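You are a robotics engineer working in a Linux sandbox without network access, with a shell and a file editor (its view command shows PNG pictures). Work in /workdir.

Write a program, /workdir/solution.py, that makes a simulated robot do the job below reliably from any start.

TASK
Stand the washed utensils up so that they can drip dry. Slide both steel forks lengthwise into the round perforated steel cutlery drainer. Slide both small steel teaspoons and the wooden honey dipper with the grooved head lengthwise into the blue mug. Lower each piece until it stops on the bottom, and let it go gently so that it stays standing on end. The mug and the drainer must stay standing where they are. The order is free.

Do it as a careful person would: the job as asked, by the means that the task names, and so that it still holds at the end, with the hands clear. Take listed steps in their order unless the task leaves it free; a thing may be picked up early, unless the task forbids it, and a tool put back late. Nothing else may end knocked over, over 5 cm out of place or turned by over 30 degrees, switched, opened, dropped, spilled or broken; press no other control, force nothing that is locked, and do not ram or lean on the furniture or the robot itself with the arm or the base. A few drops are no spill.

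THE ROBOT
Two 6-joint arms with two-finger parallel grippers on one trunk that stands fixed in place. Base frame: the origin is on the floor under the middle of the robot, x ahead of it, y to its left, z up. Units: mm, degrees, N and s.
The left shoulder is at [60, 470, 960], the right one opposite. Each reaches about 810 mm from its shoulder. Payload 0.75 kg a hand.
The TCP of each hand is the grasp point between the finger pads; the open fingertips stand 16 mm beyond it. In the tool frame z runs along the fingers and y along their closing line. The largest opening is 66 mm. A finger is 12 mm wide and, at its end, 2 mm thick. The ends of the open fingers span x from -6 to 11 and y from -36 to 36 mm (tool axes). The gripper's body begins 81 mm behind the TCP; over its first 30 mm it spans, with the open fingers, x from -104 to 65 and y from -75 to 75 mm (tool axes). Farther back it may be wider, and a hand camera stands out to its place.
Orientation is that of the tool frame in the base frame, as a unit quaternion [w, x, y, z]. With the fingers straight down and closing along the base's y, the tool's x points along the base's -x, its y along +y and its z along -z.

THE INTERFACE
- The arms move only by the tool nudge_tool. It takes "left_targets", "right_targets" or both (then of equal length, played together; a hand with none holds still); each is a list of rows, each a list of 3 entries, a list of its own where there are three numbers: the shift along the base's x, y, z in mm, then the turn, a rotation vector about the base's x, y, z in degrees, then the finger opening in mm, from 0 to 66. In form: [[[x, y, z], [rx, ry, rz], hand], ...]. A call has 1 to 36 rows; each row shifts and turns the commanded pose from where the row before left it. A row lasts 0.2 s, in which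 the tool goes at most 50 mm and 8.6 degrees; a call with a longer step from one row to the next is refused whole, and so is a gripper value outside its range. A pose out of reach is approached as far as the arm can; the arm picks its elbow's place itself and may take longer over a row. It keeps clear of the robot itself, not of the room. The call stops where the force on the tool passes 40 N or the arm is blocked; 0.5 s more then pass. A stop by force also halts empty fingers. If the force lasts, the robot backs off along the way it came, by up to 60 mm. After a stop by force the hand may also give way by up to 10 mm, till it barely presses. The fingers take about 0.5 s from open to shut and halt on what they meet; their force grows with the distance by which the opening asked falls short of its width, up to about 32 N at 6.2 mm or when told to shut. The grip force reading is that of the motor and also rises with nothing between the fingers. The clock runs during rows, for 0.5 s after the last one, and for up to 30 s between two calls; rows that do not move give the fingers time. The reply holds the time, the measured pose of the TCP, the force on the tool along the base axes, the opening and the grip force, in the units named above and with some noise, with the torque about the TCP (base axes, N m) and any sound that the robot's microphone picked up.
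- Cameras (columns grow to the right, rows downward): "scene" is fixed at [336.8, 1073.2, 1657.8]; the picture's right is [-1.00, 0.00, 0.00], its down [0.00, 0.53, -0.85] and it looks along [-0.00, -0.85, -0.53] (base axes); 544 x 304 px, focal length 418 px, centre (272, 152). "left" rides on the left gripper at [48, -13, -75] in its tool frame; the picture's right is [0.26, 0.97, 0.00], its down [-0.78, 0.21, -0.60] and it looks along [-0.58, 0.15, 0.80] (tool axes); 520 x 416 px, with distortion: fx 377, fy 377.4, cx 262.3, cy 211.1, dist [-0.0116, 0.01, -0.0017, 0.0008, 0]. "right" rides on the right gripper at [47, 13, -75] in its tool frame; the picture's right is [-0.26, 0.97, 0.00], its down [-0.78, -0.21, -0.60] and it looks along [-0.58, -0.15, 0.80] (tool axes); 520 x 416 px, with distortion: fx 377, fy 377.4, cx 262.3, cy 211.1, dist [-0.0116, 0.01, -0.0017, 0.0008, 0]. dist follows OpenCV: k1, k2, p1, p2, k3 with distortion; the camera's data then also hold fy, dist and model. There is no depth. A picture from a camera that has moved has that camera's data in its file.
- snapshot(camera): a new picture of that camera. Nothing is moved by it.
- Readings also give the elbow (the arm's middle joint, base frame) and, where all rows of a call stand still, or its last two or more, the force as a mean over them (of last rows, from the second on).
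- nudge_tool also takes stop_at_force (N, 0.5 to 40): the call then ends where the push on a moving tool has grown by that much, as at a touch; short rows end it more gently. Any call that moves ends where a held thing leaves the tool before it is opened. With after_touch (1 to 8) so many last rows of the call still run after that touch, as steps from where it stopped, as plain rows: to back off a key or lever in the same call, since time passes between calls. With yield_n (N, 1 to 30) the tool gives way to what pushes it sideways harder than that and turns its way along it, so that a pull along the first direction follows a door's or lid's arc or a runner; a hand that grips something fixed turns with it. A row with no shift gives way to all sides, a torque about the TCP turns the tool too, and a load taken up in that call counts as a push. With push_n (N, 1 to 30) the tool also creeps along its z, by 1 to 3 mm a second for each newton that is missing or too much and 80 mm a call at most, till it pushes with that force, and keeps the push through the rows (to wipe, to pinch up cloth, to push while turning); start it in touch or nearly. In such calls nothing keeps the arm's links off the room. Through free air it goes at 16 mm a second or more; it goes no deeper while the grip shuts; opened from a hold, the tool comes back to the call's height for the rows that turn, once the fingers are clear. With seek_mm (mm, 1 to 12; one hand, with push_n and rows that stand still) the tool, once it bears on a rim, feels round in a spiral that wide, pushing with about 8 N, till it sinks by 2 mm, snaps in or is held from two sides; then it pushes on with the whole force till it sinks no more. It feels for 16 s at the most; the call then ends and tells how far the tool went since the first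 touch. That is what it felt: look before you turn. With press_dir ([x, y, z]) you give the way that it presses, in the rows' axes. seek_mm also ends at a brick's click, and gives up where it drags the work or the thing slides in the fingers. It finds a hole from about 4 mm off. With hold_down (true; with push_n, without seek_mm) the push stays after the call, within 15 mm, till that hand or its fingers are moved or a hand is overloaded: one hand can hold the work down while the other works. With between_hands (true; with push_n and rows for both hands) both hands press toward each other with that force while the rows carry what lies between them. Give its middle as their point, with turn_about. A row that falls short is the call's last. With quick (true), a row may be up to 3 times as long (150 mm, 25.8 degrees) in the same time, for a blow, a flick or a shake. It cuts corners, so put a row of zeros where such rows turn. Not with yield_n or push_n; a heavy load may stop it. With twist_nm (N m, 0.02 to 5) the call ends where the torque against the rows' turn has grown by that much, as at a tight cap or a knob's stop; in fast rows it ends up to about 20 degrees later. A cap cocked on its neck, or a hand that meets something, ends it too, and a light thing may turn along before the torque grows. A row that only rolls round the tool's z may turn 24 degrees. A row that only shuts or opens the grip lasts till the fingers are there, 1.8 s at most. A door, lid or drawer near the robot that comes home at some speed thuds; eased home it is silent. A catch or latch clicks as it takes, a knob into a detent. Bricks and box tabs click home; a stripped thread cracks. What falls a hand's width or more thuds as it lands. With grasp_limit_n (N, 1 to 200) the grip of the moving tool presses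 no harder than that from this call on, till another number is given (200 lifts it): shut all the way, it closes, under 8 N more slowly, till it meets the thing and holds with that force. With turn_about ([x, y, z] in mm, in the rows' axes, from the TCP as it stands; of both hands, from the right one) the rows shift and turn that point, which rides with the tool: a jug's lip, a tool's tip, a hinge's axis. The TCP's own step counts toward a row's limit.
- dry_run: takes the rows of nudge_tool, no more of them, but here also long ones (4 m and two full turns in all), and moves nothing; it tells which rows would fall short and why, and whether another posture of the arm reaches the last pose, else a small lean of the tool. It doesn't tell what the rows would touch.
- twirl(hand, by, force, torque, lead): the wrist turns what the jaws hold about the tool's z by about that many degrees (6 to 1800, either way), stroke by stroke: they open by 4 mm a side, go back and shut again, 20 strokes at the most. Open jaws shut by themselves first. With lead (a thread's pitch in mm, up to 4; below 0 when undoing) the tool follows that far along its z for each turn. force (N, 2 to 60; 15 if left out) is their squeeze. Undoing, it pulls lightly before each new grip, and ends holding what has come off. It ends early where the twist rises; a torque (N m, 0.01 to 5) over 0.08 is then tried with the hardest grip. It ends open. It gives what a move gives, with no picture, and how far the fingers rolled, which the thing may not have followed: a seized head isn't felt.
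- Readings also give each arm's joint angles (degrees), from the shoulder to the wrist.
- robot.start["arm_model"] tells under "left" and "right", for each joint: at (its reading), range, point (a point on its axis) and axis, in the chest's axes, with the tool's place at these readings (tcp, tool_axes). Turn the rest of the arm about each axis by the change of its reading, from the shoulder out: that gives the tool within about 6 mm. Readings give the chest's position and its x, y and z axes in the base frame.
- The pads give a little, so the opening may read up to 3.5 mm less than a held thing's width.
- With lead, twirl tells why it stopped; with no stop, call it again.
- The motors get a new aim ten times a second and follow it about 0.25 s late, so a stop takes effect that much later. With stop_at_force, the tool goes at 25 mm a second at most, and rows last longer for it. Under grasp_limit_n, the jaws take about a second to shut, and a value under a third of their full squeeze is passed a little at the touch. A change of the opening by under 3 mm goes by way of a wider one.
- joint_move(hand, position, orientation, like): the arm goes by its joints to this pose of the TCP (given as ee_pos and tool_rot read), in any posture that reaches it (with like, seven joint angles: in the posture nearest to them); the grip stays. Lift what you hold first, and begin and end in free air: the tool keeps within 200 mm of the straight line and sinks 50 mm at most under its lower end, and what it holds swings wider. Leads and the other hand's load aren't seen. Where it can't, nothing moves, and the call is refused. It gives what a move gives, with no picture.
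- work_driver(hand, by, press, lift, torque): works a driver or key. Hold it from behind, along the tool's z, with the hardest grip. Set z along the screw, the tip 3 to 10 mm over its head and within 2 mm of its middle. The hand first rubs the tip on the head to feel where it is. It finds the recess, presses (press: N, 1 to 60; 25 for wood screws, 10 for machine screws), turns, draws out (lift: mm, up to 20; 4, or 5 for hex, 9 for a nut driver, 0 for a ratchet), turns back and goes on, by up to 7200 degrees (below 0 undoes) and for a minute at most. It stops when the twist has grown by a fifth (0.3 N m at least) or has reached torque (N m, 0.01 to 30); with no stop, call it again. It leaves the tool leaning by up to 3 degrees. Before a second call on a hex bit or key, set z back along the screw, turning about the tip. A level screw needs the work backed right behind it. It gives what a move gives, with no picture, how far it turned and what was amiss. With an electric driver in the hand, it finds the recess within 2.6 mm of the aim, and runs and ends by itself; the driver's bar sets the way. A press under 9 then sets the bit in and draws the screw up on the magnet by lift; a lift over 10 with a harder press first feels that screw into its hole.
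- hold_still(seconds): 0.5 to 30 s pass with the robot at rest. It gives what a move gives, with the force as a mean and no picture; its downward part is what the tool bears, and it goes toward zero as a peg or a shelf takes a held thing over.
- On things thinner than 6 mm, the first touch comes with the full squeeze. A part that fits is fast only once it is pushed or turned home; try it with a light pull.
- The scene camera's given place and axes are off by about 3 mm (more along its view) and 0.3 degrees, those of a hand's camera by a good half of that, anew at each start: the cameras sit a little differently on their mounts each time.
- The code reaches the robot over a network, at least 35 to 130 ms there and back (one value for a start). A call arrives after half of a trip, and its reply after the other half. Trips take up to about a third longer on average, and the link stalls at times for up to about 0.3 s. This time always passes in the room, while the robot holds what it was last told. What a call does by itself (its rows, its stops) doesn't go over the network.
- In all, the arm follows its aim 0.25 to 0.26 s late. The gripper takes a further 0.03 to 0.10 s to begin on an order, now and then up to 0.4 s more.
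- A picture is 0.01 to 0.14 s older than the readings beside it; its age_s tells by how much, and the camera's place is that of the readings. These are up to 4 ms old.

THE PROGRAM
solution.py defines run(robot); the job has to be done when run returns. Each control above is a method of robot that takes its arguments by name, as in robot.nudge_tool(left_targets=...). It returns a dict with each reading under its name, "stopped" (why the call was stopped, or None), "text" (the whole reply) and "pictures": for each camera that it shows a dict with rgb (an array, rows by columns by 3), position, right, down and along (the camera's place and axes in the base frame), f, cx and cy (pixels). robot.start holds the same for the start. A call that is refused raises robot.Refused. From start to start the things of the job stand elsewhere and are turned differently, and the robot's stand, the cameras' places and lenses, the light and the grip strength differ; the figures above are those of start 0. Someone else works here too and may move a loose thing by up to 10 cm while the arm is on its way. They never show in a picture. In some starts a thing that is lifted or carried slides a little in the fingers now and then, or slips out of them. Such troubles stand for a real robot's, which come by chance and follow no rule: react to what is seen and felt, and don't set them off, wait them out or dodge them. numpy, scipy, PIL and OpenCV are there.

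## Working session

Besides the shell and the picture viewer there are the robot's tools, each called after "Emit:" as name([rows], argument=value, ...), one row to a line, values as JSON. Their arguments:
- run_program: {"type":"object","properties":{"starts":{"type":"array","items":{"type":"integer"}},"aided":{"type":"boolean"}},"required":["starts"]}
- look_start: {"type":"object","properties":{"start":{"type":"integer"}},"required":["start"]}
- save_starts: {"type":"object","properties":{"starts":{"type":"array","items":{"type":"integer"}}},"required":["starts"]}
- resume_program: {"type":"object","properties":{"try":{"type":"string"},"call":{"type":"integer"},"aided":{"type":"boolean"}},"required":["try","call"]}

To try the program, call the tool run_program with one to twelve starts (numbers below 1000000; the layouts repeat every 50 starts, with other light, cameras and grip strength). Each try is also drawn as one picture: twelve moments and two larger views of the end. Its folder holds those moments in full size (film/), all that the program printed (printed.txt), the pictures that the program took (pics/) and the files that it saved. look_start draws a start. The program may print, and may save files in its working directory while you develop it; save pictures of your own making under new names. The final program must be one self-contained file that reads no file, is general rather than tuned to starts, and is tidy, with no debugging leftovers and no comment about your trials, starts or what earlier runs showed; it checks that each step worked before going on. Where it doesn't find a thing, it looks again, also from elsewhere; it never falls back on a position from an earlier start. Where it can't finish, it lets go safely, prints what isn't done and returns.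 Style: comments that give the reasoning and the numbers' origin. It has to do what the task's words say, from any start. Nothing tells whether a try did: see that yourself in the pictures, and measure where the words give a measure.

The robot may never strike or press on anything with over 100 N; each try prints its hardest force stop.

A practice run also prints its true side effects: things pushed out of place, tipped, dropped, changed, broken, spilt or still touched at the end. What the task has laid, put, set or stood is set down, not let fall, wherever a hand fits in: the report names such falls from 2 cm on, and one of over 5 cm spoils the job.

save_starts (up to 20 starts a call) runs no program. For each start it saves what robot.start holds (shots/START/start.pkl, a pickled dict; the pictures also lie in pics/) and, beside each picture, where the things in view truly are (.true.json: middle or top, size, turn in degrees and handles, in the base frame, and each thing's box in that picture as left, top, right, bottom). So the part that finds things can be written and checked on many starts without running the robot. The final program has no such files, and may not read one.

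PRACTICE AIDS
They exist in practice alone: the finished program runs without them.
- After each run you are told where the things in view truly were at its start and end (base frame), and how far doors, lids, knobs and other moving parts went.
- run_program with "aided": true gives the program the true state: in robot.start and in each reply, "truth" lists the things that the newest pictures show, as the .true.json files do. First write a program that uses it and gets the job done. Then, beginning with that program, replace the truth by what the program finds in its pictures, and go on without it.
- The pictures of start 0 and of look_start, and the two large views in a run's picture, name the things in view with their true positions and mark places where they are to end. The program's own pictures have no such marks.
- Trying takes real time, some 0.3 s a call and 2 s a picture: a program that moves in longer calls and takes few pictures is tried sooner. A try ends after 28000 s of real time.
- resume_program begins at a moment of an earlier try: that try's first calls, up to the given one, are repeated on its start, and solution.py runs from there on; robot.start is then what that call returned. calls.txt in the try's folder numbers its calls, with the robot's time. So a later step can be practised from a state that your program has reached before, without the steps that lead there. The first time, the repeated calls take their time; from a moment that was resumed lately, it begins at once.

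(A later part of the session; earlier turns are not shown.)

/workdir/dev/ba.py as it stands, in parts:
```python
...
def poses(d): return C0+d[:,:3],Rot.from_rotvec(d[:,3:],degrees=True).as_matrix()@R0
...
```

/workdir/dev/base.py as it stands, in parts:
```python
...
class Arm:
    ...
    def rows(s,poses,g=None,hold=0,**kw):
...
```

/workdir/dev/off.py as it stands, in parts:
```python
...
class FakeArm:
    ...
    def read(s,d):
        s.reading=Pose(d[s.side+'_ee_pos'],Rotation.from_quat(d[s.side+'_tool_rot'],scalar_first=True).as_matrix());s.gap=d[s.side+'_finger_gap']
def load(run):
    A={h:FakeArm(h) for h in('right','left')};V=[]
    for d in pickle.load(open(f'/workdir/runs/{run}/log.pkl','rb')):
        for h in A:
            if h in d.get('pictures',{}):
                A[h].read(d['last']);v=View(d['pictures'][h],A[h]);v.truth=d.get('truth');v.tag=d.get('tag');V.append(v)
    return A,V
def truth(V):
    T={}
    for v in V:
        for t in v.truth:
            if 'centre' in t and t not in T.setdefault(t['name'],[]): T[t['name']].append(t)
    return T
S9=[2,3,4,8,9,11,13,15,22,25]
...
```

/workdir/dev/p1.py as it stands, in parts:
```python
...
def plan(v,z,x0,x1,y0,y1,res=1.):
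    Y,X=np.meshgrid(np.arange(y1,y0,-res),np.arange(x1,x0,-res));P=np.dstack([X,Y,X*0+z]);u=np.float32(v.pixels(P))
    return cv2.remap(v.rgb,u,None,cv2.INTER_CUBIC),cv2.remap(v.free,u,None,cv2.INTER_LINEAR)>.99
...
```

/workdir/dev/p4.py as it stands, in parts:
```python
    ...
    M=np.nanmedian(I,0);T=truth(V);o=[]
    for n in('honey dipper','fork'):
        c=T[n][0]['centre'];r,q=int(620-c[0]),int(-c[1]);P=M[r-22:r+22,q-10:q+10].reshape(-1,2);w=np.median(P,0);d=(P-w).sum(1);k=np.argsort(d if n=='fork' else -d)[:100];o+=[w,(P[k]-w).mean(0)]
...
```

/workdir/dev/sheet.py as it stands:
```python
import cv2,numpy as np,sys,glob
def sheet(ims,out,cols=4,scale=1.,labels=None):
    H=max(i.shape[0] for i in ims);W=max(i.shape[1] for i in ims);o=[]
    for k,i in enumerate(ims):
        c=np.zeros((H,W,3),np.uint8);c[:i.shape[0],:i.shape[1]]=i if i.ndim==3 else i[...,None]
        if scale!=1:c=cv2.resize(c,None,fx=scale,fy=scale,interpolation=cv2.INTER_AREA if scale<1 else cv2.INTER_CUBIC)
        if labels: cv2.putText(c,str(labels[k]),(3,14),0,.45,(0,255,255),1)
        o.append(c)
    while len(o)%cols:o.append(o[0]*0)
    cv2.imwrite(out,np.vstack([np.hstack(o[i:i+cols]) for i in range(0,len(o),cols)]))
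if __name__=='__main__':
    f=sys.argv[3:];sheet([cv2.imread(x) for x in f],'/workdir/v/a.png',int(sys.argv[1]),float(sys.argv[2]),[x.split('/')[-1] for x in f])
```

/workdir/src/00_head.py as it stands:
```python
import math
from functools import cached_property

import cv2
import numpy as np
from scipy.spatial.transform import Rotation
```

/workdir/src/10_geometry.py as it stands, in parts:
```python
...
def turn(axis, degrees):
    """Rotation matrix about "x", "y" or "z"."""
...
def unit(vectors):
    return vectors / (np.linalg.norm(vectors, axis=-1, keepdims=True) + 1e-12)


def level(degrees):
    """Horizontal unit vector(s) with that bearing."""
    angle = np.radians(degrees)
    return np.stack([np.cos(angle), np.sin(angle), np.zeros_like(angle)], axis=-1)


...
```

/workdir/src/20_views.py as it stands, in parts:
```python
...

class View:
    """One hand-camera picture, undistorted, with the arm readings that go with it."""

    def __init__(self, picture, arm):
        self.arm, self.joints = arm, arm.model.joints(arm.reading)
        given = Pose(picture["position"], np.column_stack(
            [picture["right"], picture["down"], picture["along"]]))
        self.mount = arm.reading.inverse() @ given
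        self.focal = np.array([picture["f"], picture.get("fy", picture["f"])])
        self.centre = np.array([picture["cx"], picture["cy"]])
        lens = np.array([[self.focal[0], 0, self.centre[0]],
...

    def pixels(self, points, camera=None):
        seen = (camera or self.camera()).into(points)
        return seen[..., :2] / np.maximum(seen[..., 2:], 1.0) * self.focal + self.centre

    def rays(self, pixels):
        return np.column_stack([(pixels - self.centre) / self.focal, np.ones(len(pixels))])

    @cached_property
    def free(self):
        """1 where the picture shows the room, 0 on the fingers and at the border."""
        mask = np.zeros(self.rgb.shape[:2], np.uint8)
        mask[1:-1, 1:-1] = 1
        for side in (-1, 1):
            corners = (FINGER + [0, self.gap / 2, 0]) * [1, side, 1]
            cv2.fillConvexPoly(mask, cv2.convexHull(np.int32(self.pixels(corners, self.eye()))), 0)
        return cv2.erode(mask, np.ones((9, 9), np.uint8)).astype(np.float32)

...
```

```bash
cd /workdir && python3 - <<'E'
p='src/20_views.py';s=open(p).read()
s=s.replace('''    @cached_property
    def features(self):''','''    def sample(self, image, pixels):
        """The image's values at a 2-d array of pixels; 0 outside the picture."""
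        return cv2.remap(image, np.float32(pixels), None, cv2.INTER_LINEAR)

    @cached_property
    def logs(self):
        return np.log(cv2.GaussianBlur(np.float32(self.rgb), (0, 0), 0.7) + 5)

    @cached_property
    def warmth(self):
        """log(red / blue): shadows leave it alone, and a colour cast only adds a constant."""
        return cv2.GaussianBlur(self.logs[..., 0] - self.logs[..., 2], (0, 0), 0.8)

    @cached_property
    def edges(self):
        """Per blur width: edge direction as (cos 2a, sin 2a) times a strength that saturates
        near 1, so faint outlines count like glints and clutter averages out; then `free`."""
        along = cross = power = 0.0
        for channel in (self.logs.mean(axis=2), 3 * self.warmth):
            dx, dy = (cv2.Scharr(channel, -1, *order) / 32 for order in ((1, 0), (0, 1)))
            along, cross = along + dx * dx - dy * dy, cross + 2 * dx * dy
            power = power + dx * dx + dy * dy
        scale = self.free / (2 * cv2.GaussianBlur(power, (0, 0), 2.0) + 0.025 ** 2)
        return {blur: np.dstack([cv2.GaussianBlur(along * scale, (0, 0), blur),
                                 cv2.GaussianBlur(cross * scale, (0, 0), blur), self.free])
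                for blur in BLURS}

    @cached_property
    def features(self):''')
s=s.replace('''

class View:''','''BLURS = (4.0, 2.0, 0.7)  # px; outlines are fitted from coarse to fine


class View:''',1)
open(p,'w').write(s)
E
cat > src/30_things.py <<'E'


# ---------------------------------------------------------------- finding the things

# Warmth (see View.warmth) less that of the worktop; a property of the material, not the light.
STEEL, BEECH, BAMBOO, BLUE = -0.12, 0.075, 0.18, -0.6


class Shape:
    """A utensil, measured in close-up pictures. Its frame has the origin under the handle's end,
    x toward the head and z up as it lies. Rows: x, half width, half thickness, height."""

    def __init__(self, name, warmth, rows):
        self.name, self.warmth, self.rows = name, warmth, np.array(rows, float)
        self.length = self.rows[-1, 0]
        self.stations = np.linspace(0, self.length, 50)

    def section(self, x):
        return [np.interp(x, self.rows[:, 0], column) for column in self.rows.T[1:]]

    def spine(self, x=None):
        x = self.stations if x is None else np.asarray(x, float)
        return np.stack([x, 0 * x, self.section(x)[2]], axis=-1)

    def outline(self, at, axes, eye):
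        """Closed silhouettes as seen from eye, one for each of many poses."""
        spine = self.spine() @ axes.transpose(0, 2, 1) + at[:, None]
        side = unit(np.cross(axes[:, :, 0], at - eye))
        wide, thick, _ = self.section(self.stations)
        reach = np.hypot(np.outer((side * axes[:, :, 1]).sum(1), wide),
                         np.outer((side * axes[:, :, 2]).sum(1), thick))[..., None] * side[:, None]
        cap = np.linspace(0.7, -0.7, 5)[:, None]
        return np.concatenate([spine + reach, spine[:, -1:] + cap * reach[:, -1:],
                               (spine - reach)[:, ::-1], spine[:, :1] - cap * reach[:, :1]], axis=1)

    def stencil(self, yaw, cell):
        """Plan-view kernel: the mean inside the outline less the mean of a band around it."""
        half = int((self.length / 2 + 10) / cell)
        grid = np.mgrid[-half:half + 1, -half:half + 1].transpose(1, 2, 0) * cell
        x, y = grid @ level(yaw)[:2] + self.length / 2, np.abs(grid @ level(yaw + 90)[:2])
        outside = np.maximum(y - self.section(x)[0], np.abs(x - self.length / 2) - self.length / 2)
        inside = np.clip(0.5 - outside / cell, 0, 1)
        band = np.clip((3 - np.abs(outside - 5)) / cell, 0, 1)
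        return np.float32(inside / inside.sum() - band / band.sum())


FORK = Shape("fork", STEEL, [
    (0, 4, 1.5, 3), (4, 5.5, 1.5, 3), (30, 5.5, 1.5, 5), (70, 4.3, 1.5, 8), (106, 2.8, 1.5, 10),
    (112, 4.5, 1.5, 10), (120, 8.5, 1.5, 9), (132, 11.5, 1.5, 6), (145, 12.2, 1.5, 4),
    (195, 11, 1, 20)])
DEEP_SPOON = Shape("deep teaspoon", STEEL, [
    (0, 2.5, 1, 7), (3, 3.7, 1, 7), (40, 4, 1, 7), (84, 2.2, 1, 7), (92, 3.5, 1, 7), (97, 9, 2, 7),
    (105, 13, 3, 7), (115, 14.3, 3, 7), (125, 12.5, 3, 7), (134, 8, 2, 7), (140, 2.5, 1, 7)])
FLAT_SPOON = Shape("flat teaspoon", STEEL, [
    (0, 2, 1, 2), (5, 4.3, 1, 2), (65, 4.5, 1, 3), (80, 6, 1, 3), (93, 9, 1, 3), (108, 14, 2, 3),
    (122, 15.3, 2, 3), (133, 12, 2, 3), (140, 4, 1, 3)])
DIPPER = Shape("honey dipper", BEECH, [
    (0, 3.7, 3.7, 4.3), (3, 4.3, 4.3, 4.4), (121, 4.3, 4.3, 11), (123, 9.5, 9.5, 11),
    (130, 12, 12, 12), (148, 12, 12, 13), (153, 8, 8, 13), (158, 3, 3, 13.5)])


def outline_score(views, outline, blur):
    """How well closed 3-d outlines lie on edges of their own direction: 0 by chance, 1 at best.

    outline(eye) gives an array of candidates by points by 3."""
    total = seen = 0.0
    for view in views:
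        camera = view.camera()
        pixels = view.pixels(outline(camera.at), camera)
        field = view.sample(view.edges[blur], pixels)
        u, v = np.moveaxis(np.roll(pixels, 1, axis=1) - np.roll(pixels, -1, axis=1), 2, 0)
        total += (((v * v - u * u) * field[..., 0] - 2 * u * v * field[..., 1])
                  / (u * u + v * v + 1e-9)).mean(axis=1)
        seen += field[..., 2].mean(axis=1)
    return total / (seen + 0.3)  # a glimpse of a short arc must not win


def fit_outline(views, outline, start, steps):
    """Narrowing grid search over the numbers x of outline(x, eye); gives x and its score."""
    grid = np.array(list(itertools.product((0, -1, 1), repeat=len(start)))) * steps
    x = np.array(start, float)
    for blur, shrink in zip(np.repeat(BLURS, 3), (1, 1, 0.7, 0.5, 0.5, 0.35, 0.25, 0.15, 0.1)):
        tries = x + grid * shrink
        scores = outline_score(views, partial(outline, tries), blur)
        x = tries[scores.argmax()]
    return x, float(scores.max())


def seeing(views, points):
    """Those views that show at least a third of the points."""
    return [view for view in views
            if view.sample(view.free, view.pixels(points[None])).mean() > 0.33]


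class Plan:
    """The worktop from above: per cell the median warmth of all views, less the wood's.

    What lies flat comes out sharp; what is tall falls elsewhere in each view and fades."""

    CELL = 2.0

    def __init__(self, views, low, high):
        x, y = np.mgrid[low[0]:high[0]:self.CELL, low[1]:high[1]:self.CELL]
        self.views, self.points = views, np.dstack([x, y, np.full_like(x, COUNTER + 6)])
        layers = []
        for view in views:
            pixels = view.pixels(self.points)
            layers.append(np.ma.array(view.sample(view.warmth, pixels) - view.arm.wood,
                                      mask=view.sample(view.free, pixels) < 0.99))
        self.warmth = np.ma.median(np.ma.stack(layers), axis=0).filled(np.nan)

    def opened(self, mask, width):
        size = int(width / self.CELL) | 1
        disc = cv2.getStructuringElement(cv2.MORPH_ELLIPSE, (size, size))
        return cv2.morphologyEx(np.uint8(mask), cv2.MORPH_OPEN, disc) > 0

    def likeness(self, warmth):
        """1 where a cell has that colour and 0 on wood. It is 0.5, telling nothing, where the cell
        is unseen, far warmer than any utensil, or in a patch too broad for one (sink, floor)."""
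        share = np.clip(0.5 + 1.6 * (self.warmth / warmth - 0.45), 0, 1)
        blind = ~(self.warmth < (BEECH + BAMBOO) / 2) | self.opened(self.warmth < STEEL * 0.4, 40)
        return np.float32(np.where(blind, 0.5, share))

    def candidates(self, shape, count):
        """The best few places for a shape, as (score, middle, yaw)."""
        likeness, yaws = self.likeness(shape.warmth), np.arange(0, 360, 3.0)
        best, turned = np.full(likeness.shape, -1.0), np.zeros(likeness.shape)
        for yaw in yaws:
            score = cv2.filter2D(likeness - 0.5, -1, shape.stencil(yaw, self.CELL),
                                 borderType=cv2.BORDER_CONSTANT)
            turned[score > best] = yaw
            best = np.maximum(best, score)
        for _ in range(count):
            cell = np.unravel_index(best.argmax(), best.shape)
            yield best[cell], self.points[cell], turned[cell]
            offset = (self.points - self.points[cell]) @ turn("z", turned[cell])
            best[(np.abs(offset[..., 0]) < shape.length / 2) & (np.abs(offset[..., 1]) < 12)] = -1


def wood_warmth(views):
    """The worktop's warmth in one camera: it fills most of the brighter half of the survey."""
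    light = np.concatenate([view.logs[view.free > 0][::20, 0] for view in views])
    warmth = np.concatenate([view.warmth[view.free > 0][::20] for view in views])
    return float(np.median(warmth[light > np.percentile(light, 70)]))
E
sed -i 's/^import math/import itertools\nimport math/; s/import cached_property/import cached_property, partial/' src/00_head.py
cat >> dev/off.py <<'E'
_lc=loadc
def loadc(s):
    A,V=_lc(s)
    for h in A: A[h].wood=wood_warmth([v for v in V if v.arm is A[h]])
    return A,V
E
cat > dev/p5.py <<'E'
from off import *
for s in S9:
    A,V=loadc(s);T=truth(V);t=time.time();P=Plan(V,(150,-540),(750,420));t1=time.time();print(s,[round(a.wood,3) for a in A.values()],round(float(np.nanmedian(P.warmth[abs(P.warmth)<.05])),3))
    for sh,n in((FORK,'fork'),(DEEP_SPOON,'teaspoon'),(FLAT_SPOON,'small spoon'),(DIPPER,'honey dipper')):
        o=[]
        for sc,p,y in P.candidates(sh,6):
            d,k=min((np.linalg.norm((p-u['centre'])[:2]),k) for k in('fork','teaspoon','small spoon','honey dipper') for u in T[k]);o.append(f'{sc:.2f}:{k[:2]}{d:.0f}' if d<60 else f'{sc:.2f}:--')
        print('  ',n[:4],*o)
print(t1-t,time.time()-t1)
E
cd dev && python3 p5.py
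```

```text
2 [0.232, 0.278] 0.004
   fork 0.83:fo11 0.82:fo6 0.58:sm27 0.54:te16 0.50:-- 0.47:--
   teas 0.86:te12 0.69:fo6 0.67:fo5 0.66:sm14 0.53:-- 0.48:--
   smal 0.84:sm14 0.81:te12 0.75:fo11 0.73:fo10 0.51:-- 0.51:--
   hone 0.73:ho5 0.38:-- 0.35:-- 0.33:-- 0.32:-- 0.30:--
3 [0.246, 0.175] 0.005
   fork 0.80:fo5 0.74:fo7 0.61:sm28 0.51:-- 0.49:te9 0.47:--
   teas 0.78:te5 0.72:fo5 0.65:fo6 0.64:sm5 0.53:-- 0.48:--
   smal 0.83:sm5 0.78:te5 0.73:fo9 0.69:fo5 0.55:-- 0.53:--
   hone 0.83:ho5 0.38:-- 0.37:-- 0.36:-- 0.36:-- 0.35:--
4 [0.136, 0.205] 0.006
   fork 0.83:fo2 0.81:fo4 0.60:sm28 0.47:te2 0.47:-- 0.41:--
   teas 0.80:te2 0.76:fo2 0.74:fo1 0.65:sm1 0.50:-- 0.48:--
   smal 0.85:sm1 0.77:fo10 0.76:fo14 0.74:te2 0.54:-- 0.53:--
   hone 0.86:ho4 0.42:-- 0.38:-- 0.38:-- 0.37:-- 0.35:--
8 [0.12, 0.12] 0.004
   fork 0.81:fo15 0.81:fo11 0.59:sm14 0.53:-- 0.47:-- 0.46:--
   teas 0.72:fo11 0.66:fo11 0.65:sm6 0.50:-- 0.50:te13 0.48:--
   smal 0.84:sm4 0.77:fo10 0.70:fo9 0.61:-- 0.54:-- 0.53:--
   hone 0.79:ho14 0.42:-- 0.42:-- 0.35:-- 0.34:-- 0.33:--
9 [0.187, 0.109] 0.001
   fork 0.81:fo2 0.79:fo4 0.63:sm28 0.52:-- 0.50:te9 0.43:--
   teas 0.76:te3 0.70:sm1 0.69:fo2 0.62:fo2 0.49:-- 0.47:te17
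   smal 0.86:sm1 0.77:te3 0.72:fo18 0.66:fo10 0.52:-- 0.49:--
   hone 0.81:ho4 0.34:-- 0.33:-- 0.33:-- 0.32:-- 0.32:--
11 [0.218, 0.219] 0.003
   fork 0.85:fo6 0.83:fo8 0.59:sm28 0.55:te12 0.51:-- 0.50:--
   teas 0.82:te5 0.75:fo6 0.70:fo6 0.64:sm10 0.49:-- 0.48:--
   smal 0.83:sm9 0.82:te5 0.78:fo1 0.74:fo6 0.52:-- 0.51:--
   hone 0.74:ho6 0.56:-- 0.42:-- 0.38:-- 0.35:-- 0.35:--
13 [0.182, 0.164] 0.0
   fork 0.87:fo2 0.76:fo2 0.61:sm20 0.52:-- 0.52:-- 0.48:--
   teas 0.75:fo4 0.73:fo1 0.70:sm8 0.64:te13 0.49:-- 0.49:--
   smal 0.86:sm9 0.78:fo14 0.74:fo10 0.59:te11 0.54:-- 0.53:--
   hone 0.85:ho4 0.35:-- 0.34:-- 0.34:-- 0.34:-- 0.34:--
15 [0.193, 0.107] 0.008
   fork 0.81:fo9 0.76:fo12 0.61:sm26 0.48:te2 0.47:-- 0.46:--
   teas 0.83:te5 0.74:fo3 0.68:sm6 0.65:fo17 0.49:fo53 0.49:--
   smal 0.85:sm6 0.76:fo7 0.75:te5 0.68:fo17 0.49:-- 0.49:fo53
   hone 0.81:ho8 0.46:-- 0.36:-- 0.35:-- 0.33:-- 0.32:--
22 [0.212, 0.27] -0.0
   fork 0.82:fo9 0.77:fo8 0.66:sm26 0.52:-- 0.46:-- 0.44:--
   teas 0.72:sm4 0.67:fo8 0.61:fo8 0.55:te7 0.47:-- 0.46:ho57
   smal 0.87:sm5 0.70:fo12 0.64:fo29 0.53:te11 0.53:ho58 0.47:ho54
   hone 0.77:ho7 0.39:-- 0.33:-- 0.32:-- 0.32:-- 0.31:--
25 [0.215, 0.248] 0.002
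   fork 0.83:fo10 0.70:fo11 0.64:sm26 0.57:te11 0.49:-- 0.49:--
   teas 0.91:te11 0.75:sm9 0.73:fo11 0.66:fo9 0.54:-- 0.51:sm38
   smal 0.90:sm9 0.84:te11 0.72:fo11 0.69:fo15 0.61:-- 0.50:--
   hone 0.84:ho12 0.39:-- 0.37:-- 0.37:-- 0.35:-- 0.35:--
0.16903972625732422 2.829883098602295
```

```bash
cd /workdir && python3 - <<'E'
p='src/30_things.py';s=open(p).read()
a=s.index('    def opened(self');b=s.index('    def candidates(self')
s=s[:a]+'''    def morph(self, mask, how, width):
        size = int(width / self.CELL) | 1
        disc = cv2.getStructuringElement(cv2.MORPH_ELLIPSE, (size, size))
        return cv2.morphologyEx(np.uint8(mask), how, disc) > 0

    @cached_property
    def worktop(self):
        """Bare wood, with what is no wider than a utensil on it."""
        wood = self.morph(np.abs(cv2.blur(self.warmth, (3, 3))) < 0.045, cv2.MORPH_OPEN, 8)
        return self.morph(self.morph(wood, cv2.MORPH_CLOSE, 70), cv2.MORPH_OPEN, 70)

    def likeness(self, warmth):
        """1 where a cell of the worktop has that colour, 0 on wood and off the worktop."""
        share = np.clip(0.5 + 1.6 * (self.warmth / warmth - 0.45), 0, 1)
        return np.float32(np.where(self.worktop & (self.warmth < (BEECH + BAMBOO) / 2), share, 0))

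'''+s[b:]
s=s.replace('likeness - 0.5, -1','likeness, -1')
open(p,'w').write(s)
E
cat > dev/p5.py <<'E'
from off import *
def lying(x):
    axes=Rotation.from_euler('z',x[:,3:4],degrees=True).as_matrix();return x[:,:3],axes
R=[];ims=[]
for s in S9:
    A,V=loadc(s);T=truth(V);t=time.time();print(s)
    PL={h:Plan([v for v in V if v.arm.side==h],(150,-540),(750,420)) for h in A}
    for P in PL.values(): ims.append(np.uint8(np.dstack([P.likeness(STEEL)*255,P.worktop*80,P.likeness(BEECH)*255]))[::-1,::-1])
    for sh,n,h in((FORK,'fork','right'),(DEEP_SPOON,'teaspoon','left'),(FLAT_SPOON,'small spoon','left'),(DIPPER,'honey dipper','right')):
        o=[];P=PL[h]
        for sc,p,y in P.candidates(sh,5):
            def ol(x,eye): at,ax=lying(x);return sh.outline(at-ax[:,:,0]*sh.length/2,ax,eye)
            W=seeing(P.views,p+np.outer(sh.stations-sh.length/2,level(y)))
            if not W: continue
            x,f=fit_outline(W,ol,[*p[:2],COUNTER,y],np.array([2.5,2.5,3,2]))
            d,k=min((np.linalg.norm((x[:3]-u['centre'])[:2]),k) for k in('fork','teaspoon','small spoon','honey dipper') for u in T[k]);o.append(f'{sc:.2f}/{f:.2f}:{k[:2]}{d:.0f}' if d<60 else f'{sc:.2f}/{f:.2f}:--')
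            if k==n and d<20: R.append((s,h,n,x));o[-1]+=f'z{x[2]-900:.0f}'
        print('  ',n[:4],*o)
pickle.dump(R,open('fits.pkl','wb'));sheet(ims,'/workdir/v/a.png',4,.8)
print(time.time()-t)
E
cd dev && python3 p5.py
```

```text
2
   fork 0.20/0.20:-- 0.19/0.11:-- 0.19/0.16:-- 0.18/0.11:-- 0.18/0.09:--
   teas 0.85/0.48:te9z-4 0.68/0.39:sm14 0.66/0.43:fo13 0.61/0.44:fo11 0.53/0.23:--
   smal 0.87/0.53:sm14z-2 0.79/0.42:te11 0.73/0.46:fo23 0.70/0.32:fo18 0.50/0.17:--
   hone 0.26/0.08:-- 0.24/0.07:-- 0.24/0.20:-- 0.23/0.11:-- 0.23/0.05:--
3
   fork
   teas 0.79/0.49:te4z-2 0.70/0.34:fo6 0.67/0.33:sm9 0.66/0.37:fo9 0.53/0.21:--
   smal 0.79/0.41:te4 0.78/0.44:sm6z3 0.74/0.35:fo6 0.71/0.36:fo1 0.56/0.23:--
   hone
4
   fork
   teas 0.68/0.30:fo2 0.67/0.43:sm1 0.63/0.35:fo6 0.49/0.09:-- 0.48/0.10:--
   smal 0.85/0.53:sm1z-0 0.75/0.34:fo7 0.71/0.31:fo9 0.53/0.18:-- 0.50/0.24:fo53
   hone
8
   fork 0.47/0.17:sm46 0.36/0.25:-- 0.32/0.13:sm45 0.31/0.15:sm49 0.31/0.17:sm46
   teas 0.70/0.45:fo15 0.63/0.39:fo13 0.61/0.32:sm1 0.49/0.15:fo38 0.47/0.08:--
   smal 0.75/0.39:fo21 0.73/0.42:sm3z7 0.73/0.37:fo13 0.51/0.17:fo60 0.51/0.22:--
   hone 0.35/0.14:-- 0.34/0.23:-- 0.32/0.12:-- 0.30/0.23:-- 0.29/0.02:--
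9
   fork
   teas 0.78/0.45:te3z1 0.72/0.45:sm2 0.68/0.35:fo11 0.60/0.34:fo24 0.57/0.20:--
   smal 0.88/0.56:sm2z-1 0.79/0.35:te2 0.75/0.32:fo6 0.68/0.35:fo29 0.55/0.08:--
   hone
11
   fork 0.43/0.26:te30 0.36/0.15:-- 0.34/0.11:-- 0.32/0.15:-- 0.31/0.26:te30
   teas 0.68/0.37:sm10 0.66/0.49:fo6 0.63/0.39:fo5 0.48/0.09:-- 0.48/0.08:--
   smal 0.87/0.46:sm9z-4 0.71/0.40:fo4 0.69/0.39:fo15 0.53/0.25:fo53 0.53/0.19:--
   hone 0.32/0.07:-- 0.31/0.29:ho37 0.30/0.17:ho26 0.28/0.17:-- 0.27/0.16:--
13
   fork 0.03/0.15:ho58 0.03/0.13:-- 0.03/0.12:-- 0.03/0.16:-- 0.03/0.03:--
   teas 0.00/0.13:--
   smal 0.00/0.15:--
   hone 0.83/0.49:ho2z0 0.35/0.06:-- 0.34/0.06:-- 0.33/0.07:-- 0.31/0.06:--
15
   fork 0.41/0.18:te4 0.39/0.17:-- 0.36/0.11:-- 0.35/0.14:te5 0.34/0.17:te8
   teas 0.66/0.36:sm6 0.65/0.35:fo6 0.62/0.48:fo15 0.47/0.09:-- 0.47/0.15:sm13
   smal 0.81/0.48:sm6z-4 0.70/0.31:fo19 0.68/0.43:fo11 0.52/0.29:-- 0.51/0.30:fo55
   hone 0.34/0.36:ho29 0.32/0.17:ho33 0.27/0.12:-- 0.25/0.19:-- 0.25/0.14:--
22
   fork
   teas 0.73/0.47:sm4 0.63/0.31:fo9 0.61/0.30:fo9 0.51/0.05:-- 0.51/0.06:--
   smal 0.88/0.58:sm4z0 0.67/0.34:fo11 0.65/0.34:fo8 0.54/0.13:ho53 0.49/0.09:--
   hone
25
   fork
   teas 0.67/0.41:fo11 0.64/0.34:fo16 0.56/0.46:sm9 0.52/0.08:-- 0.50/0.06:--
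   smal 0.72/0.58:sm10z3 0.70/0.38:fo16 0.65/0.33:fo16 0.50/0.08:-- 0.49/0.23:fo46
   hone
3.3175344467163086
```

View /workdir/v/a.png

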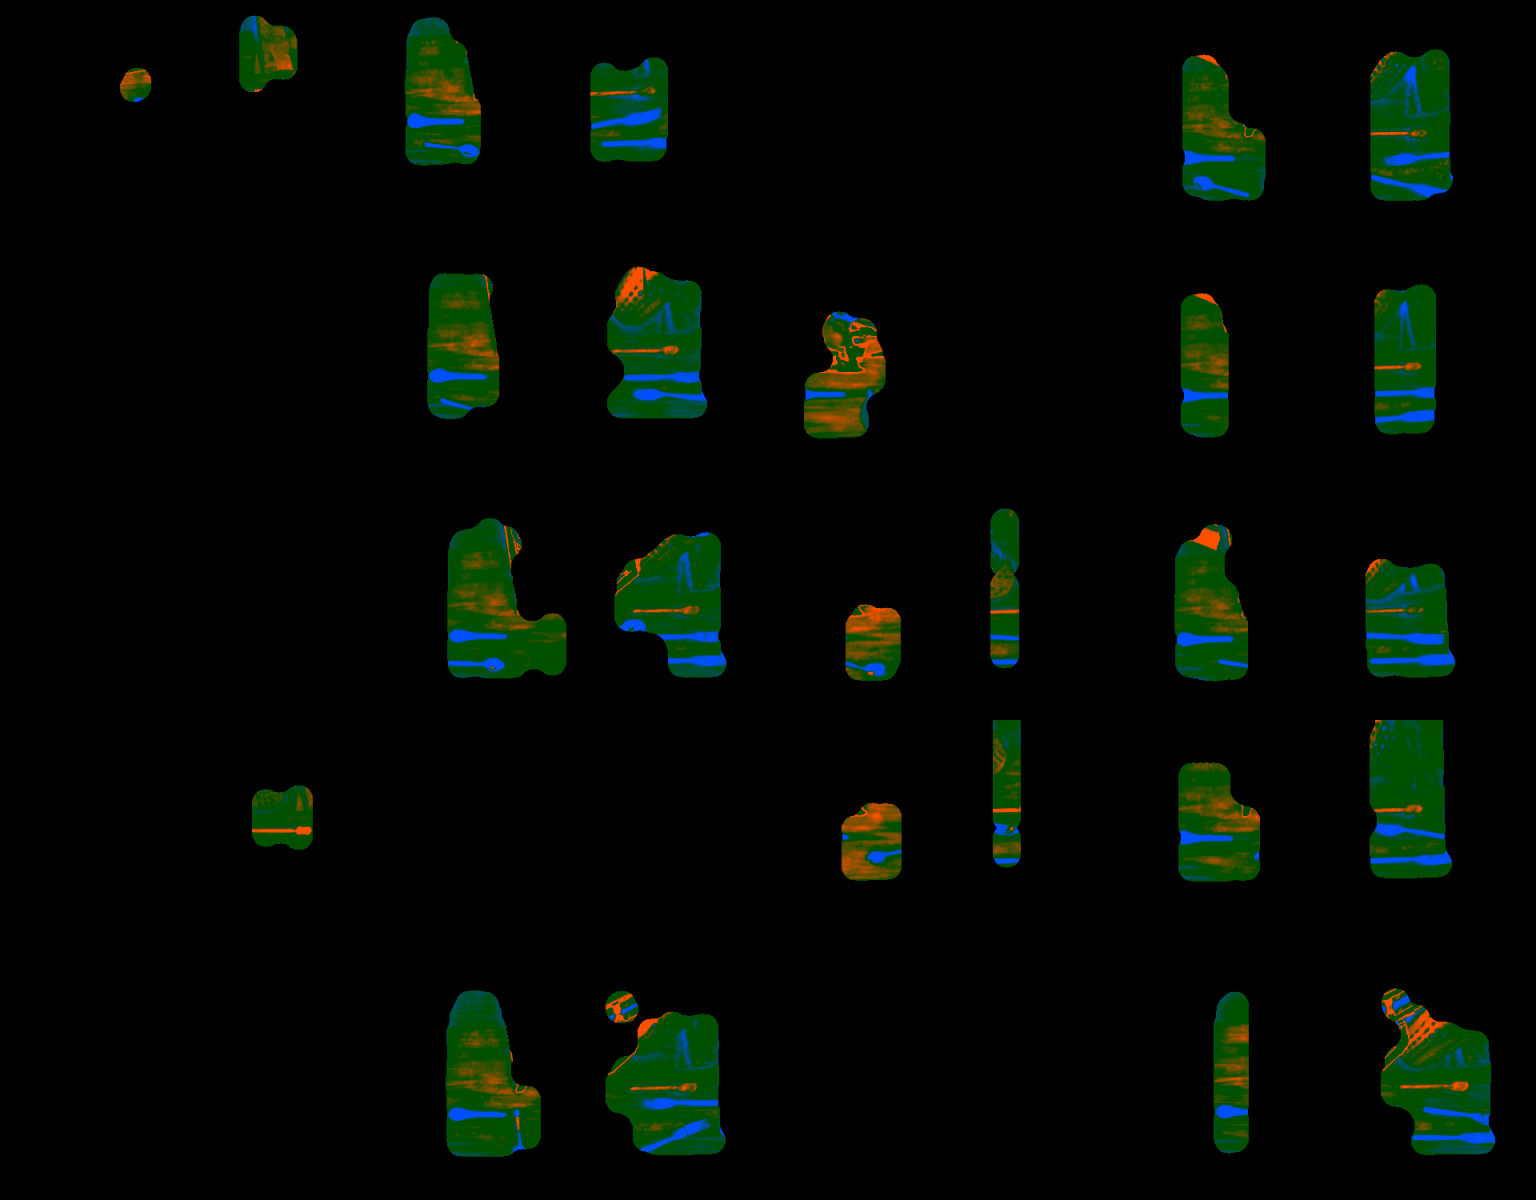

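```bash
cd /workdir && python3 - <<'E'
p='src/30_things.py';s=open(p).read()
a=s.index('    def stencil(self');b=s.index('FORK = Shape')
s=s[:a]+'''    def stencils(self, yaw, cell):
        """Plan-view kernels: the inside less a band around it, and the outline's direction."""
        half = int((self.length / 2 + 10) / cell)
        grid = np.mgrid[-half:half + 1, -half:half + 1].transpose(1, 2, 0) * cell
        x, y = grid @ level(yaw)[:2], np.abs(grid @ level(yaw + 90)[:2])
        outside = np.maximum(y - self.section(x + self.length / 2)[0], np.abs(x) - self.length / 2)
        inside = np.clip(0.5 - outside / cell, 0, 1)
        band = np.clip((3 - np.abs(outside - 5)) / cell, 0, 1)
        normal = np.gradient(inside, axis=0) + 1j * np.gradient(inside, axis=1)
        edge = normal * np.exp(1j * np.angle(normal)) / np.abs(normal).sum()
        return np.float32([inside / inside.sum() - band / band.sum(), edge.real, edge.imag])


'''+s[b:]
a=s.index('class Plan:');b=s.index('def wood_warmth')
s=s[:a]+'''class Plan:
    """The worktop from above: per cell the median warmth of all views, less the wood's.

    What lies flat comes out sharp; what is tall falls elsewhere in each view and fades."""

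    CELL = 2.0
    UNSEEN = -0.3  # stands in as the warmth of cells that no view shows; cold like the floor

    def __init__(self, views, low, high):
        x, y = np.mgrid[low[0]:high[0]:self.CELL, low[1]:high[1]:self.CELL]
        self.views, self.points = views, np.dstack([x, y, np.full_like(x, COUNTER + 6)])
        layers, edges = [], 0j
        for view in views:
            pixels = view.pixels(self.points)
            field = view.sample(view.edges[BLURS[1]], pixels)
            layers.append(np.ma.array(view.sample(view.warmth, pixels) - view.arm.wood,
                                      mask=field[..., 2] < 0.99))
            # The chain rule carries each edge's normal from the picture into the plan.
            normal = np.sqrt(field[..., 0] + 1j * field[..., 1])
            dx, dy = ((step * normal.conj()).real for step in np.gradient(pixels @ [1, 1j]))
            edges += np.abs(normal) ** 2 * np.exp(2j * np.arctan2(dy, dx))
        layers = np.ma.stack(layers)
        self.warmth = np.ma.median(layers, axis=0).filled(self.UNSEEN)
        self.edges = edges / (layers.count(axis=0) + 0.5)

    def morph(self, mask, how, width):
        size = int(width / self.CELL) | 1
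        disc = cv2.getStructuringElement(cv2.MORPH_ELLIPSE, (size, size))
        return cv2.morphologyEx(np.uint8(mask), how, disc) > 0

    @cached_property
    def bare(self):
        return self.morph(np.abs(cv2.blur(self.warmth, (3, 3))) < 0.045, cv2.MORPH_OPEN, 10)

    @cached_property
    def worktop(self):
        """Bare wood together with what lies on it."""
        return self.morph(self.morph(self.bare, cv2.MORPH_CLOSE, 70), cv2.MORPH_OPEN, 50)

    def likeness(self, warmth):
        """1 where a cell of the worktop has that colour, 0 on wood and off the worktop."""
        near, weight = (cv2.GaussianBlur(np.float32(layer), (0, 0), 15 / self.CELL)
                        for layer in (self.warmth * self.bare, self.bare))
        share = (self.warmth - near / (weight + 0.02)) / warmth
        return np.clip(1.6 * share - 0.2, 0, 1) * self.worktop * (self.warmth < 0.75 * BAMBOO)

    def candidates(self, shape, count):
        """The few places where colour and edges fit a shape best, as (colour, middle, yaw)."""
        maps = np.float32([self.likeness(shape.warmth), self.edges.real, self.edges.imag])
        best, colours, yaws = np.zeros(maps.shape)
        for yaw in range(0, 360, 4):
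            colour, *edge = (cv2.filter2D(layer, -1, stencil, borderType=cv2.BORDER_CONSTANT)
                             for layer, stencil in zip(maps, shape.stencils(yaw, self.CELL)))
            score = (colour + 5 * sum(edge)) * self.worktop  # blurred edges reach only 0.25
            better = score > best
            best[better], colours[better], yaws[better] = score[better], colour[better], yaw
        for _ in range(count):
            cell = np.unravel_index(best.argmax(), best.shape)
            yield colours[cell], self.points[cell], yaws[cell]
            offset = (self.points - self.points[cell]) @ turn("z", yaws[cell])
            best[(np.abs(offset[..., 0]) < shape.length / 2) & (np.abs(offset[..., 1]) < 12)] = 0


'''+s[b:]
open(p,'w').write(s)
E
cd dev && python3 p5.py
```

```text
2
   fork 0.82/0.50:fo6z1 0.85/0.40:fo6z2 0.46/0.34:-- 0.38/0.33:fo2z-1 -0.04/0.33:--
   teas 0.79/0.48:te9z-3 0.64/0.39:sm14 0.65/0.44:fo11 0.59/0.43:fo6 0.51/0.23:--
   smal 0.78/0.53:sm14z-2 0.78/0.42:te11 0.67/0.44:fo21 0.65/0.32:fo18 0.35/0.39:--
   hone 0.83/0.49:ho7z2 -0.00/0.40:fo19 0.00/0.32:fo25 0.29/0.30:-- 0.03/0.32:--
3
   fork 0.81/0.46:fo7z-1 0.82/0.47:fo6z-2 0.51/0.24:-- 0.11/0.30:-- -0.00/0.31:ho19
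   teas 0.82/0.49:te5z-2 0.70/0.36:sm7 0.71/0.35:fo7 0.78/0.34:fo6 0.51/0.20:--
   smal 0.87/0.45:sm6z1 0.78/0.41:te5 0.79/0.35:fo6 0.73/0.37:fo7 0.35/0.37:fo58
   hone 0.79/0.50:ho6z1 -0.00/0.37:fo19 -0.00/0.40:fo19 0.31/0.28:-- 0.04/0.30:--
4
   fork 0.82/0.48:fo2z3 0.76/0.48:fo5z3 0.27/0.31:-- 0.15/0.33:-- 0.36/0.35:fo4z-4
   teas 0.76/0.48:te3z-2 0.67/0.43:sm1 0.72/0.30:fo2 0.61/0.43:fo13 0.37/0.24:--
   smal 0.86/0.53:sm1z-0 0.63/0.43:te2 0.76/0.35:fo4 0.58/0.37:fo18 0.25/0.29:--
   hone 0.82/0.50:ho3z6 -0.01/0.41:fo15 -0.01/0.38:fo19 0.07/0.36:-- 0.30/0.27:--
8
   fork 0.76/0.49:fo9z2 0.82/0.45:fo8z-1 0.58/0.28:sm3 0.47/0.25:-- 0.27/0.29:--
   teas 0.65/0.36:sm6 0.68/0.39:fo13 0.63/0.45:fo16 0.44/0.33:te5z-4 -0.02/0.44:ho13
   smal 0.83/0.46:sm6z-0 0.73/0.35:fo15 0.71/0.37:fo14 0.42/0.36:ho58 0.41/0.35:--
   hone 0.82/0.51:ho11z5 -0.00/0.40:fo28 -0.00/0.37:fo25 0.32/0.30:-- 0.00/0.31:--
9
   fork 0.76/0.43:fo5z2 0.78/0.50:fo5z1 0.21/0.37:-- 0.48/0.29:-- 0.62/0.29:sm13
   teas 0.84/0.46:te3z2 0.71/0.45:sm2 0.64/0.33:fo4 0.64/0.36:fo24 0.47/0.24:--
   smal 0.87/0.56:sm2z-1 0.82/0.35:te3 0.73/0.32:fo6 0.70/0.34:fo27 0.43/0.34:sm5z-2
   hone 0.80/0.52:ho2z1 0.06/0.39:-- -0.01/0.37:fo15 -0.00/0.42:fo16 0.30/0.33:--
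11
   fork 0.81/0.48:fo2z2 0.75/0.46:fo4z3 0.45/0.31:-- 0.62/0.26:sm7 0.53/0.26:te29
   teas 0.81/0.48:te5z-2 0.66/0.37:sm10 0.67/0.48:fo8 0.63/0.39:fo5 0.31/0.37:--
   smal 0.83/0.46:sm9z-4 0.79/0.39:te5 0.71/0.41:fo13 0.69/0.39:fo17 0.42/0.35:--
   hone 0.82/0.49:ho6z6 -0.00/0.41:fo25 -0.00/0.39:fo22 0.30/0.28:-- 0.03/0.32:--
13
   fork 0.81/0.45:fo3z-2 0.79/0.46:fo2z-4 0.51/0.32:-- 0.60/0.28:sm7 0.17/0.30:--
   teas 0.70/0.44:sm10 0.71/0.35:fo29 0.75/0.30:fo28 0.63/0.39:te11z-8 0.42/0.31:--
   smal 0.83/0.54:sm10z-10 0.80/0.31:fo23 0.73/0.32:fo18 0.61/0.35:te10 0.43/0.29:--
   hone 0.83/0.49:ho2z0 -0.01/0.40:fo19 -0.00/0.41:fo17 0.07/0.36:-- 0.31/0.28:--
15
   fork 0.78/0.49:fo4z2 0.69/0.45:fo7z2 0.42/0.34:-- 0.58/0.28:sm6 0.23/0.26:--
   teas 0.76/0.45:te6z-8 0.68/0.36:sm6 0.66/0.48:fo17 0.65/0.34:fo6 0.28/0.35:--
   smal 0.85/0.48:sm6z-4 0.70/0.37:te5 0.69/0.43:fo13 0.68/0.29:fo28 0.44/0.38:--
   hone 0.85/0.50:ho7z3 0.02/0.36:fo15 -0.00/0.40:fo21 0.28/0.28:-- -0.00/0.28:--
22
   fork 0.80/0.45:fo8z1 0.74/0.48:fo8z0 0.23/0.35:-- 0.63/0.26:sm9 0.49/0.20:--
   teas 0.70/0.47:sm4 0.69/0.31:fo9 0.64/0.30:fo10 0.39/0.34:te5z-2 -0.03/0.44:ho10
   smal 0.86/0.58:sm4z0 0.72/0.34:fo11 0.69/0.34:fo9 0.36/0.30:te5 0.42/0.34:sm10z-3
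   hone 0.82/0.53:ho7z3 0.06/0.38:-- -0.00/0.38:fo17 0.30/0.33:-- -0.00/0.36:fo17
25
   fork 0.77/0.51:fo11z3 0.64/0.47:fo10z3 0.62/0.27:sm22 0.46/0.27:-- 0.16/0.30:--
   teas 0.88/0.51:te10z3 0.72/0.46:sm9 0.64/0.40:fo13 0.62/0.35:fo16 -0.02/0.46:ho25
   smal 0.88/0.58:sm10z3 0.82/0.40:te10 0.66/0.38:fo12 0.64/0.33:fo16 0.40/0.35:ho49
   hone 0.82/0.52:ho10z4 0.10/0.36:-- -0.00/0.43:fo19 -0.04/0.43:fo21 0.30/0.33:--
7.700596332550049
```

```bash
cd /workdir && cat > dev/p6.py <<'E'
from off import *
R=pickle.load(open('fits.pkl','rb'));D={s:loadc(s)[1] for s in S9}
def lying(x): return x[:,:3],Rotation.from_euler('z',x[:,3:4],degrees=True).as_matrix()
for sh,n,xs in((FORK,'fork',[0,4,30,55,80,95,106,112,120,132,145,160,178,195]),(DEEP_SPOON,'teaspoon',[0,3,20,40,62,84,92,97,105,115,125,134,140]),(FLAT_SPOON,'small spoon',[0,5,35,65,80,93,108,122,133,140]),(DIPPER,'honey dipper',[0,3,60,121,123,130,148,153,158])):
    sh.rows=np.column_stack([xs,*sh.section(np.array(xs))]);F=[];cnt={}
    for s,h,k,x in R:
        if k==n and cnt.setdefault(s,0)<(2 if n=='fork' else 1):
            cnt[s]+=1;F.append([seeing([v for v in D[s] if v.arm.side==h],x[:3]+np.outer(sh.stations-sh.length/2,level(x[3]))),x])
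    def ol(x,eye): at,ax=lying(x);return sh.outline(at-ax[:,:,0]*sh.length/2,ax,eye)
    for it in range(4):
        blur=BLURS[1 if it==0 else 2]
        for i in range(len(xs)):
            for col,ds in((3,np.arange(-4,4.1,1)),)+(((1,np.arange(-.6,.7,.3)),) if it>1 else ()):
                b=sh.rows[i].copy();sc=[]
                def put(d):
                    sh.rows[i]=b;sh.rows[i,col]+=d
                    if sh is DIPPER: sh.rows[i,2]=sh.rows[i,1]
                for d in ds: put(d);sc.append(sum(outline_score(W,partial(ol,x[None]),blur)[0] for W,x in F))
                put(ds[np.argmax(sc)])
        S=[]
        for f in F: f[1],q=fit_outline(f[0],ol,f[1],np.array([2,2,2,1.5]));S.append(q)
    print(n,np.round(np.array(S)*100),'z',np.array([f[1][2]-900 for f in F]));print(sh.rows.T)
E
cd dev && time python3 p6.py
```

```text
fork [56. 45. 51. 52. 53. 53. 52. 48. 48. 54. 53. 50. 49. 52. 55. 49. 50. 54. 54. 51.] z [ 0.7  0.9 -1.1 -2.   2.6  3.2  0.8 -1.5 -0.1  0.1  1.7  1.8 -2.9 -4.5  1.7  1.4  0.8  0.2  2.5  2. ]
[[  0.    4.   30.   55.   80.   95.  106.  112.  120.  132.  145.  160.  178.  195. ]
 [  3.4   5.5   5.2   4.8   3.9   3.    2.8   3.3   7.3  10.9  12.5  12.4  11.7  11. ]
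 [  1.5   1.5   1.5   1.5   1.5   1.5   1.5   1.5   1.5   1.5   1.5   1.4   1.2   1. ]
 [  7.    3.    3.    6.9   9.6  11.4  12.   13.   15.    7.    3.    1.8  10.6  20. ]]
teaspoon [56. 55. 54. 41. 50. 52. 49. 50. 46. 56.] z [-1.3 -2.7 -0.5 -1.1 -0.3 -1.4 -8.5 -5.6 -0.3  1.6]
[[  0.    3.   20.   40.   62.   84.   92.   97.  105.  115.  125.  134.  140. ]
 [  1.6   4.6   4.1   3.7   2.5   2.2   2.9   8.1  13.6  14.9  13.1   8.9   3.4]
 [  1.    1.    1.    1.    1.    1.    1.    2.    3.    3.    3.    2.    1. ]
 [  3.    3.    3.    6.   10.   14.   13.   12.    9.    9.    8.   10.    7. ]]
small spoon [55. 47. 56. 49. 59. 49. 57. 50. 60. 61.] z [ -2.1   0.1  -0.6  -2.2  -1.5  -4.7 -10.6  -5.9   0.    2.9]
[[  0.    5.   35.   65.   80.   93.  108.  122.  133.  140. ]
 [  2.    4.3   4.1   4.5   6.3   8.4  13.7  16.5  13.2   2.8]
 [  1.    1.    1.    1.    1.    1.    2.    2.    2.    1. ]
 [  3.    1.    1.5   3.    2.    3.    4.    4.    4.    5. ]]
honey dipper [56. 55. 56. 55. 59. 54. 52. 55. 59. 55.] z [ 1.4 -0.1  5.1  3.8 -0.1  5.  -1.1  2.3  1.4  1.9]
[[  0.    3.   60.  121.  123.  130.  148.  153.  158. ]
 [  2.5   3.4   3.7   3.7   9.2  13.2  12.3   7.7   3. ]
 [  2.5   3.4   3.7   3.7   9.2  13.2  12.3   7.7   3. ]
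 [  7.3   5.4   7.6  12.   19.   10.   12.   14.   14.5]]
real	0m55.477s
user	0m52.602s
sys	0m2.062s
```

```bash
cd /workdir && python3 - <<'E'
p='src/30_things.py';s=open(p).read()
a=s.index('FORK = Shape');b=s.index('def outline_score')
s=s[:a]+'''FORK = Shape("fork", STEEL, [
    (0, 3.5, 1.5, 2), (4, 5.5, 1.5, 2), (30, 5.3, 1.5, 4), (80, 3.9, 1.5, 9.5), (106, 2.8, 1.5, 12),
    (112, 3.3, 1.5, 12), (120, 7.3, 1.5, 11), (132, 11, 1.5, 7), (145, 12.4, 1.5, 3),
    (160, 12.4, 1, 2), (178, 11.7, 1, 10), (195, 11, 1, 20)])
DEEP_SPOON = Shape("deep teaspoon", STEEL, [
    (0, 2, 1, 2), (3, 4.5, 1, 2), (40, 3.6, 1, 6), (62, 2.6, 1, 10), (84, 2.2, 1, 13),
    (92, 2.9, 1, 12.5), (97, 8.1, 2, 11), (105, 13.4, 4, 9), (115, 14.6, 4, 8), (125, 13, 4, 8),
    (134, 8.8, 2, 9), (140, 3, 1, 9)])
FLAT_SPOON = Shape("flat teaspoon", STEEL, [
    (0, 2, 1, 2), (5, 4.3, 1, 2), (65, 4.4, 1, 2), (80, 6.2, 1, 2), (93, 8.5, 1, 3),
    (108, 13.7, 2, 4), (122, 15.5, 2, 4), (133, 13, 2, 4), (140, 3, 1, 5)])
DIPPER = Shape("honey dipper", BEECH, [
    (0, 3, 3, 4), (3, 3.7, 3.7, 4), (121, 3.7, 3.7, 11), (123, 9, 9, 11), (130, 12, 12, 12),
    (148, 12, 12, 13), (153, 8, 8, 13), (158, 3, 3, 13.5)])


'''+s[b:]
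open(p,'w').write(s)
E
cat > dev/p7.py <<'E'
from off import *
for s in S9:
    A,V=loadc(s);T=truth(V);t=time.time()
    m=T['mug'][0];cm=np.array(m['centre'])-18.5*level(m['yaw']);cm[2]=995;cd=np.array(T['cutlery drainer'][0]['centre']);cd[2]=1035
    for c,r in((cm,37.5),(cd,56)):
      o=[]
      for h in A:
        W=[v for v in V if v.arm.side==h]
        G=np.array(list(itertools.product(np.arange(200,760,5.),np.arange(-400,300,5.),[c[2]])));ring=r*level(np.arange(0,360,15.))
        sc=outline_score(W,lambda e:G[:,None]+ring,2.0);q=[]
        for k in range(3):
            g=G[sc.argmax()];s0=sc.max();sc[np.linalg.norm(G-g,axis=1)<25]=0
            U=seeing(W,g+ring)
            if not U: continue
            x,f=fit_outline(U,lambda x,e:x[:,None,:3]+x[:,3,None,None]*level(np.arange(0,360,5.)),[*g,r],np.array([3,3,3,1.]));e=x[:3]-c
            q.append(f'{s0:.2f}/{f:.2f}'+(f' {e} r{x[3]:.1f} n{len(U)}' if np.linalg.norm(e)<25 else '--'))
        o.append(h[0]+' '+' '.join(q))
      print(s,*o,sep=' | ')
print(time.time()-t)
E
cd dev && time python3 p7.py
```

```text
2 | r 0.40/0.64 [-7.8  2.9  3. ] r38.5 n3 0.22/0.39-- | l 0.36/0.62 [-4.9  5.1 -1.9] r39.5 n3 0.25/0.41--
2 | r 0.36/0.57 [-3.6  6.4  0.6] r57.1 n2 0.17/0.24-- 0.17/0.25-- | l 0.23/0.25--
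3 | r 0.36/0.58 [-6.   3.9 -1.4] r39.3 n2 0.26/0.41-- 0.19/0.31-- | l 0.41/0.61 [-4.6 -1.9  1.1] r39.2 n4 0.16/0.29--
3 | r 0.39/0.57 [-4.7 -0.1  2. ] r57.3 n2 0.16/0.20-- 0.14/0.20-- | l 0.26/0.40 [ 0.5 -7.  -5.7] r56.1 n2 0.17/0.31--
4 | r 0.35/0.61 [-1.9 -2.3  6.6] r38.5 n3 0.24/0.43-- 0.20/0.27-- | l 0.45/0.65 [ 0.3 -3.4 -0.3] r39.4 n3 0.17/0.23--
4 | r 0.34/0.55 [-2.3 -3.5  3.7] r56.4 n2 0.16/0.16-- | l 0.24/0.33 [-1.8 -1.4 -0.9] r56.4 n1 0.16/0.30--
8 | r 0.33/0.54 [ 3.7 15.4 -3.9] r40.7 n2 0.22/0.41-- 0.21/0.42-- | l 0.42/0.60 [8.9 5.8 0.6] r37.9 n5 0.17/0.26-- 0.16/0.19--
8 | r 0.28/0.56 [7.2 9.7 7.9] r57.9 n2 0.15/0.22-- | l 0.22/0.48-- 0.20/0.31 [ 9.1 13.4 -4.8] r52.0 n2 0.19/0.26--
9 | r 0.37/0.59 [ 2.4 -3.7  3.4] r38.1 n4 0.21/0.42-- 0.21/0.27-- | l 0.41/0.63 [ 1.5 -6.4 -3.6] r39.7 n3 0.21/0.32-- 0.15/0.19--
9 | r 0.36/0.61 [ 2.2 -1.2 -3. ] r57.3 n3 0.18/0.23-- | l 0.17/0.33-- 0.14/0.19--
11 | r 0.34/0.50 [-4.   8.8 -4.5] r39.7 n1 0.24/0.47-- 0.20/0.34-- | l 0.40/0.61 [2.2 4.1 1.5] r39.2 n4 0.18/0.31-- 0.15/0.19--
11 | r 0.26/0.55 [-3.5  7.2  2.7] r57.5 n3 0.15/0.21-- 0.14/0.18-- | l 0.30/0.48 [ 2.5  8.4 -2.4] r53.8 n1 0.18/0.33--
13 | r 0.44/0.58 [1.3 0.7 1.4] r40.0 n4 0.18/0.32-- 0.18/0.34-- | l 0.41/0.59 [10.3 10.6 -5.2] r37.4 n3 0.25/0.40-- 0.17/0.17--
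13 | r 0.34/0.61 [ 1.3 -2.   4.7] r55.5 n2 0.17/0.20-- 0.14/0.13-- | l 0.15/0.30 [  5.1  20.8 -10.6] r55.5 n1 0.15/0.17-- 0.15/0.15--
15 | r 0.37/0.61 [0.3 5.  3.9] r38.9 n4 0.19/0.42-- | l 0.45/0.61 [1.9 5.1 1.5] r37.9 n3
15 | r 0.36/0.59 [2.8 8.4 2.5] r57.2 n2 0.17/0.23-- | l 0.23/0.30 [-1.1 12.1 -2.4] r51.5 n1 0.21/0.37--
22 | r 0.35/0.55 [5.8 1.8 4. ] r38.6 n2 0.21/0.40-- 0.19/0.33-- | l 0.42/0.65 [7.5 0.7 1.5] r39.0 n3 0.21/0.35-- 0.16/0.22--
22 | r 0.39/0.62 [6.5 5.2 0.6] r56.7 n3 0.19/0.24-- | l 0.16/0.32-- 0.15/0.27 [ 0.8 11.8  6.1] r56.6 n1 0.13/0.17--
25 | r 0.32/0.54 [11.1 -3.6  7.2] r37.6 n3 0.20/0.33-- 0.19/0.30-- | l 0.39/0.66 [8.4 1.1 7.5] r38.9 n3 0.20/0.37-- 0.19/0.29--
25 | r 0.32/0.65 [ 8.8 -2.1  4.7] r55.9 n5 0.18/0.26-- | l 0.25/0.44 [ 15.5 -10.8  -2.2] r57.4 n1 0.14/0.30-- 0.14/0.20--
1.022040843963623
real	0m11.709s
user	0m12.188s
sys	0m0.770s
```

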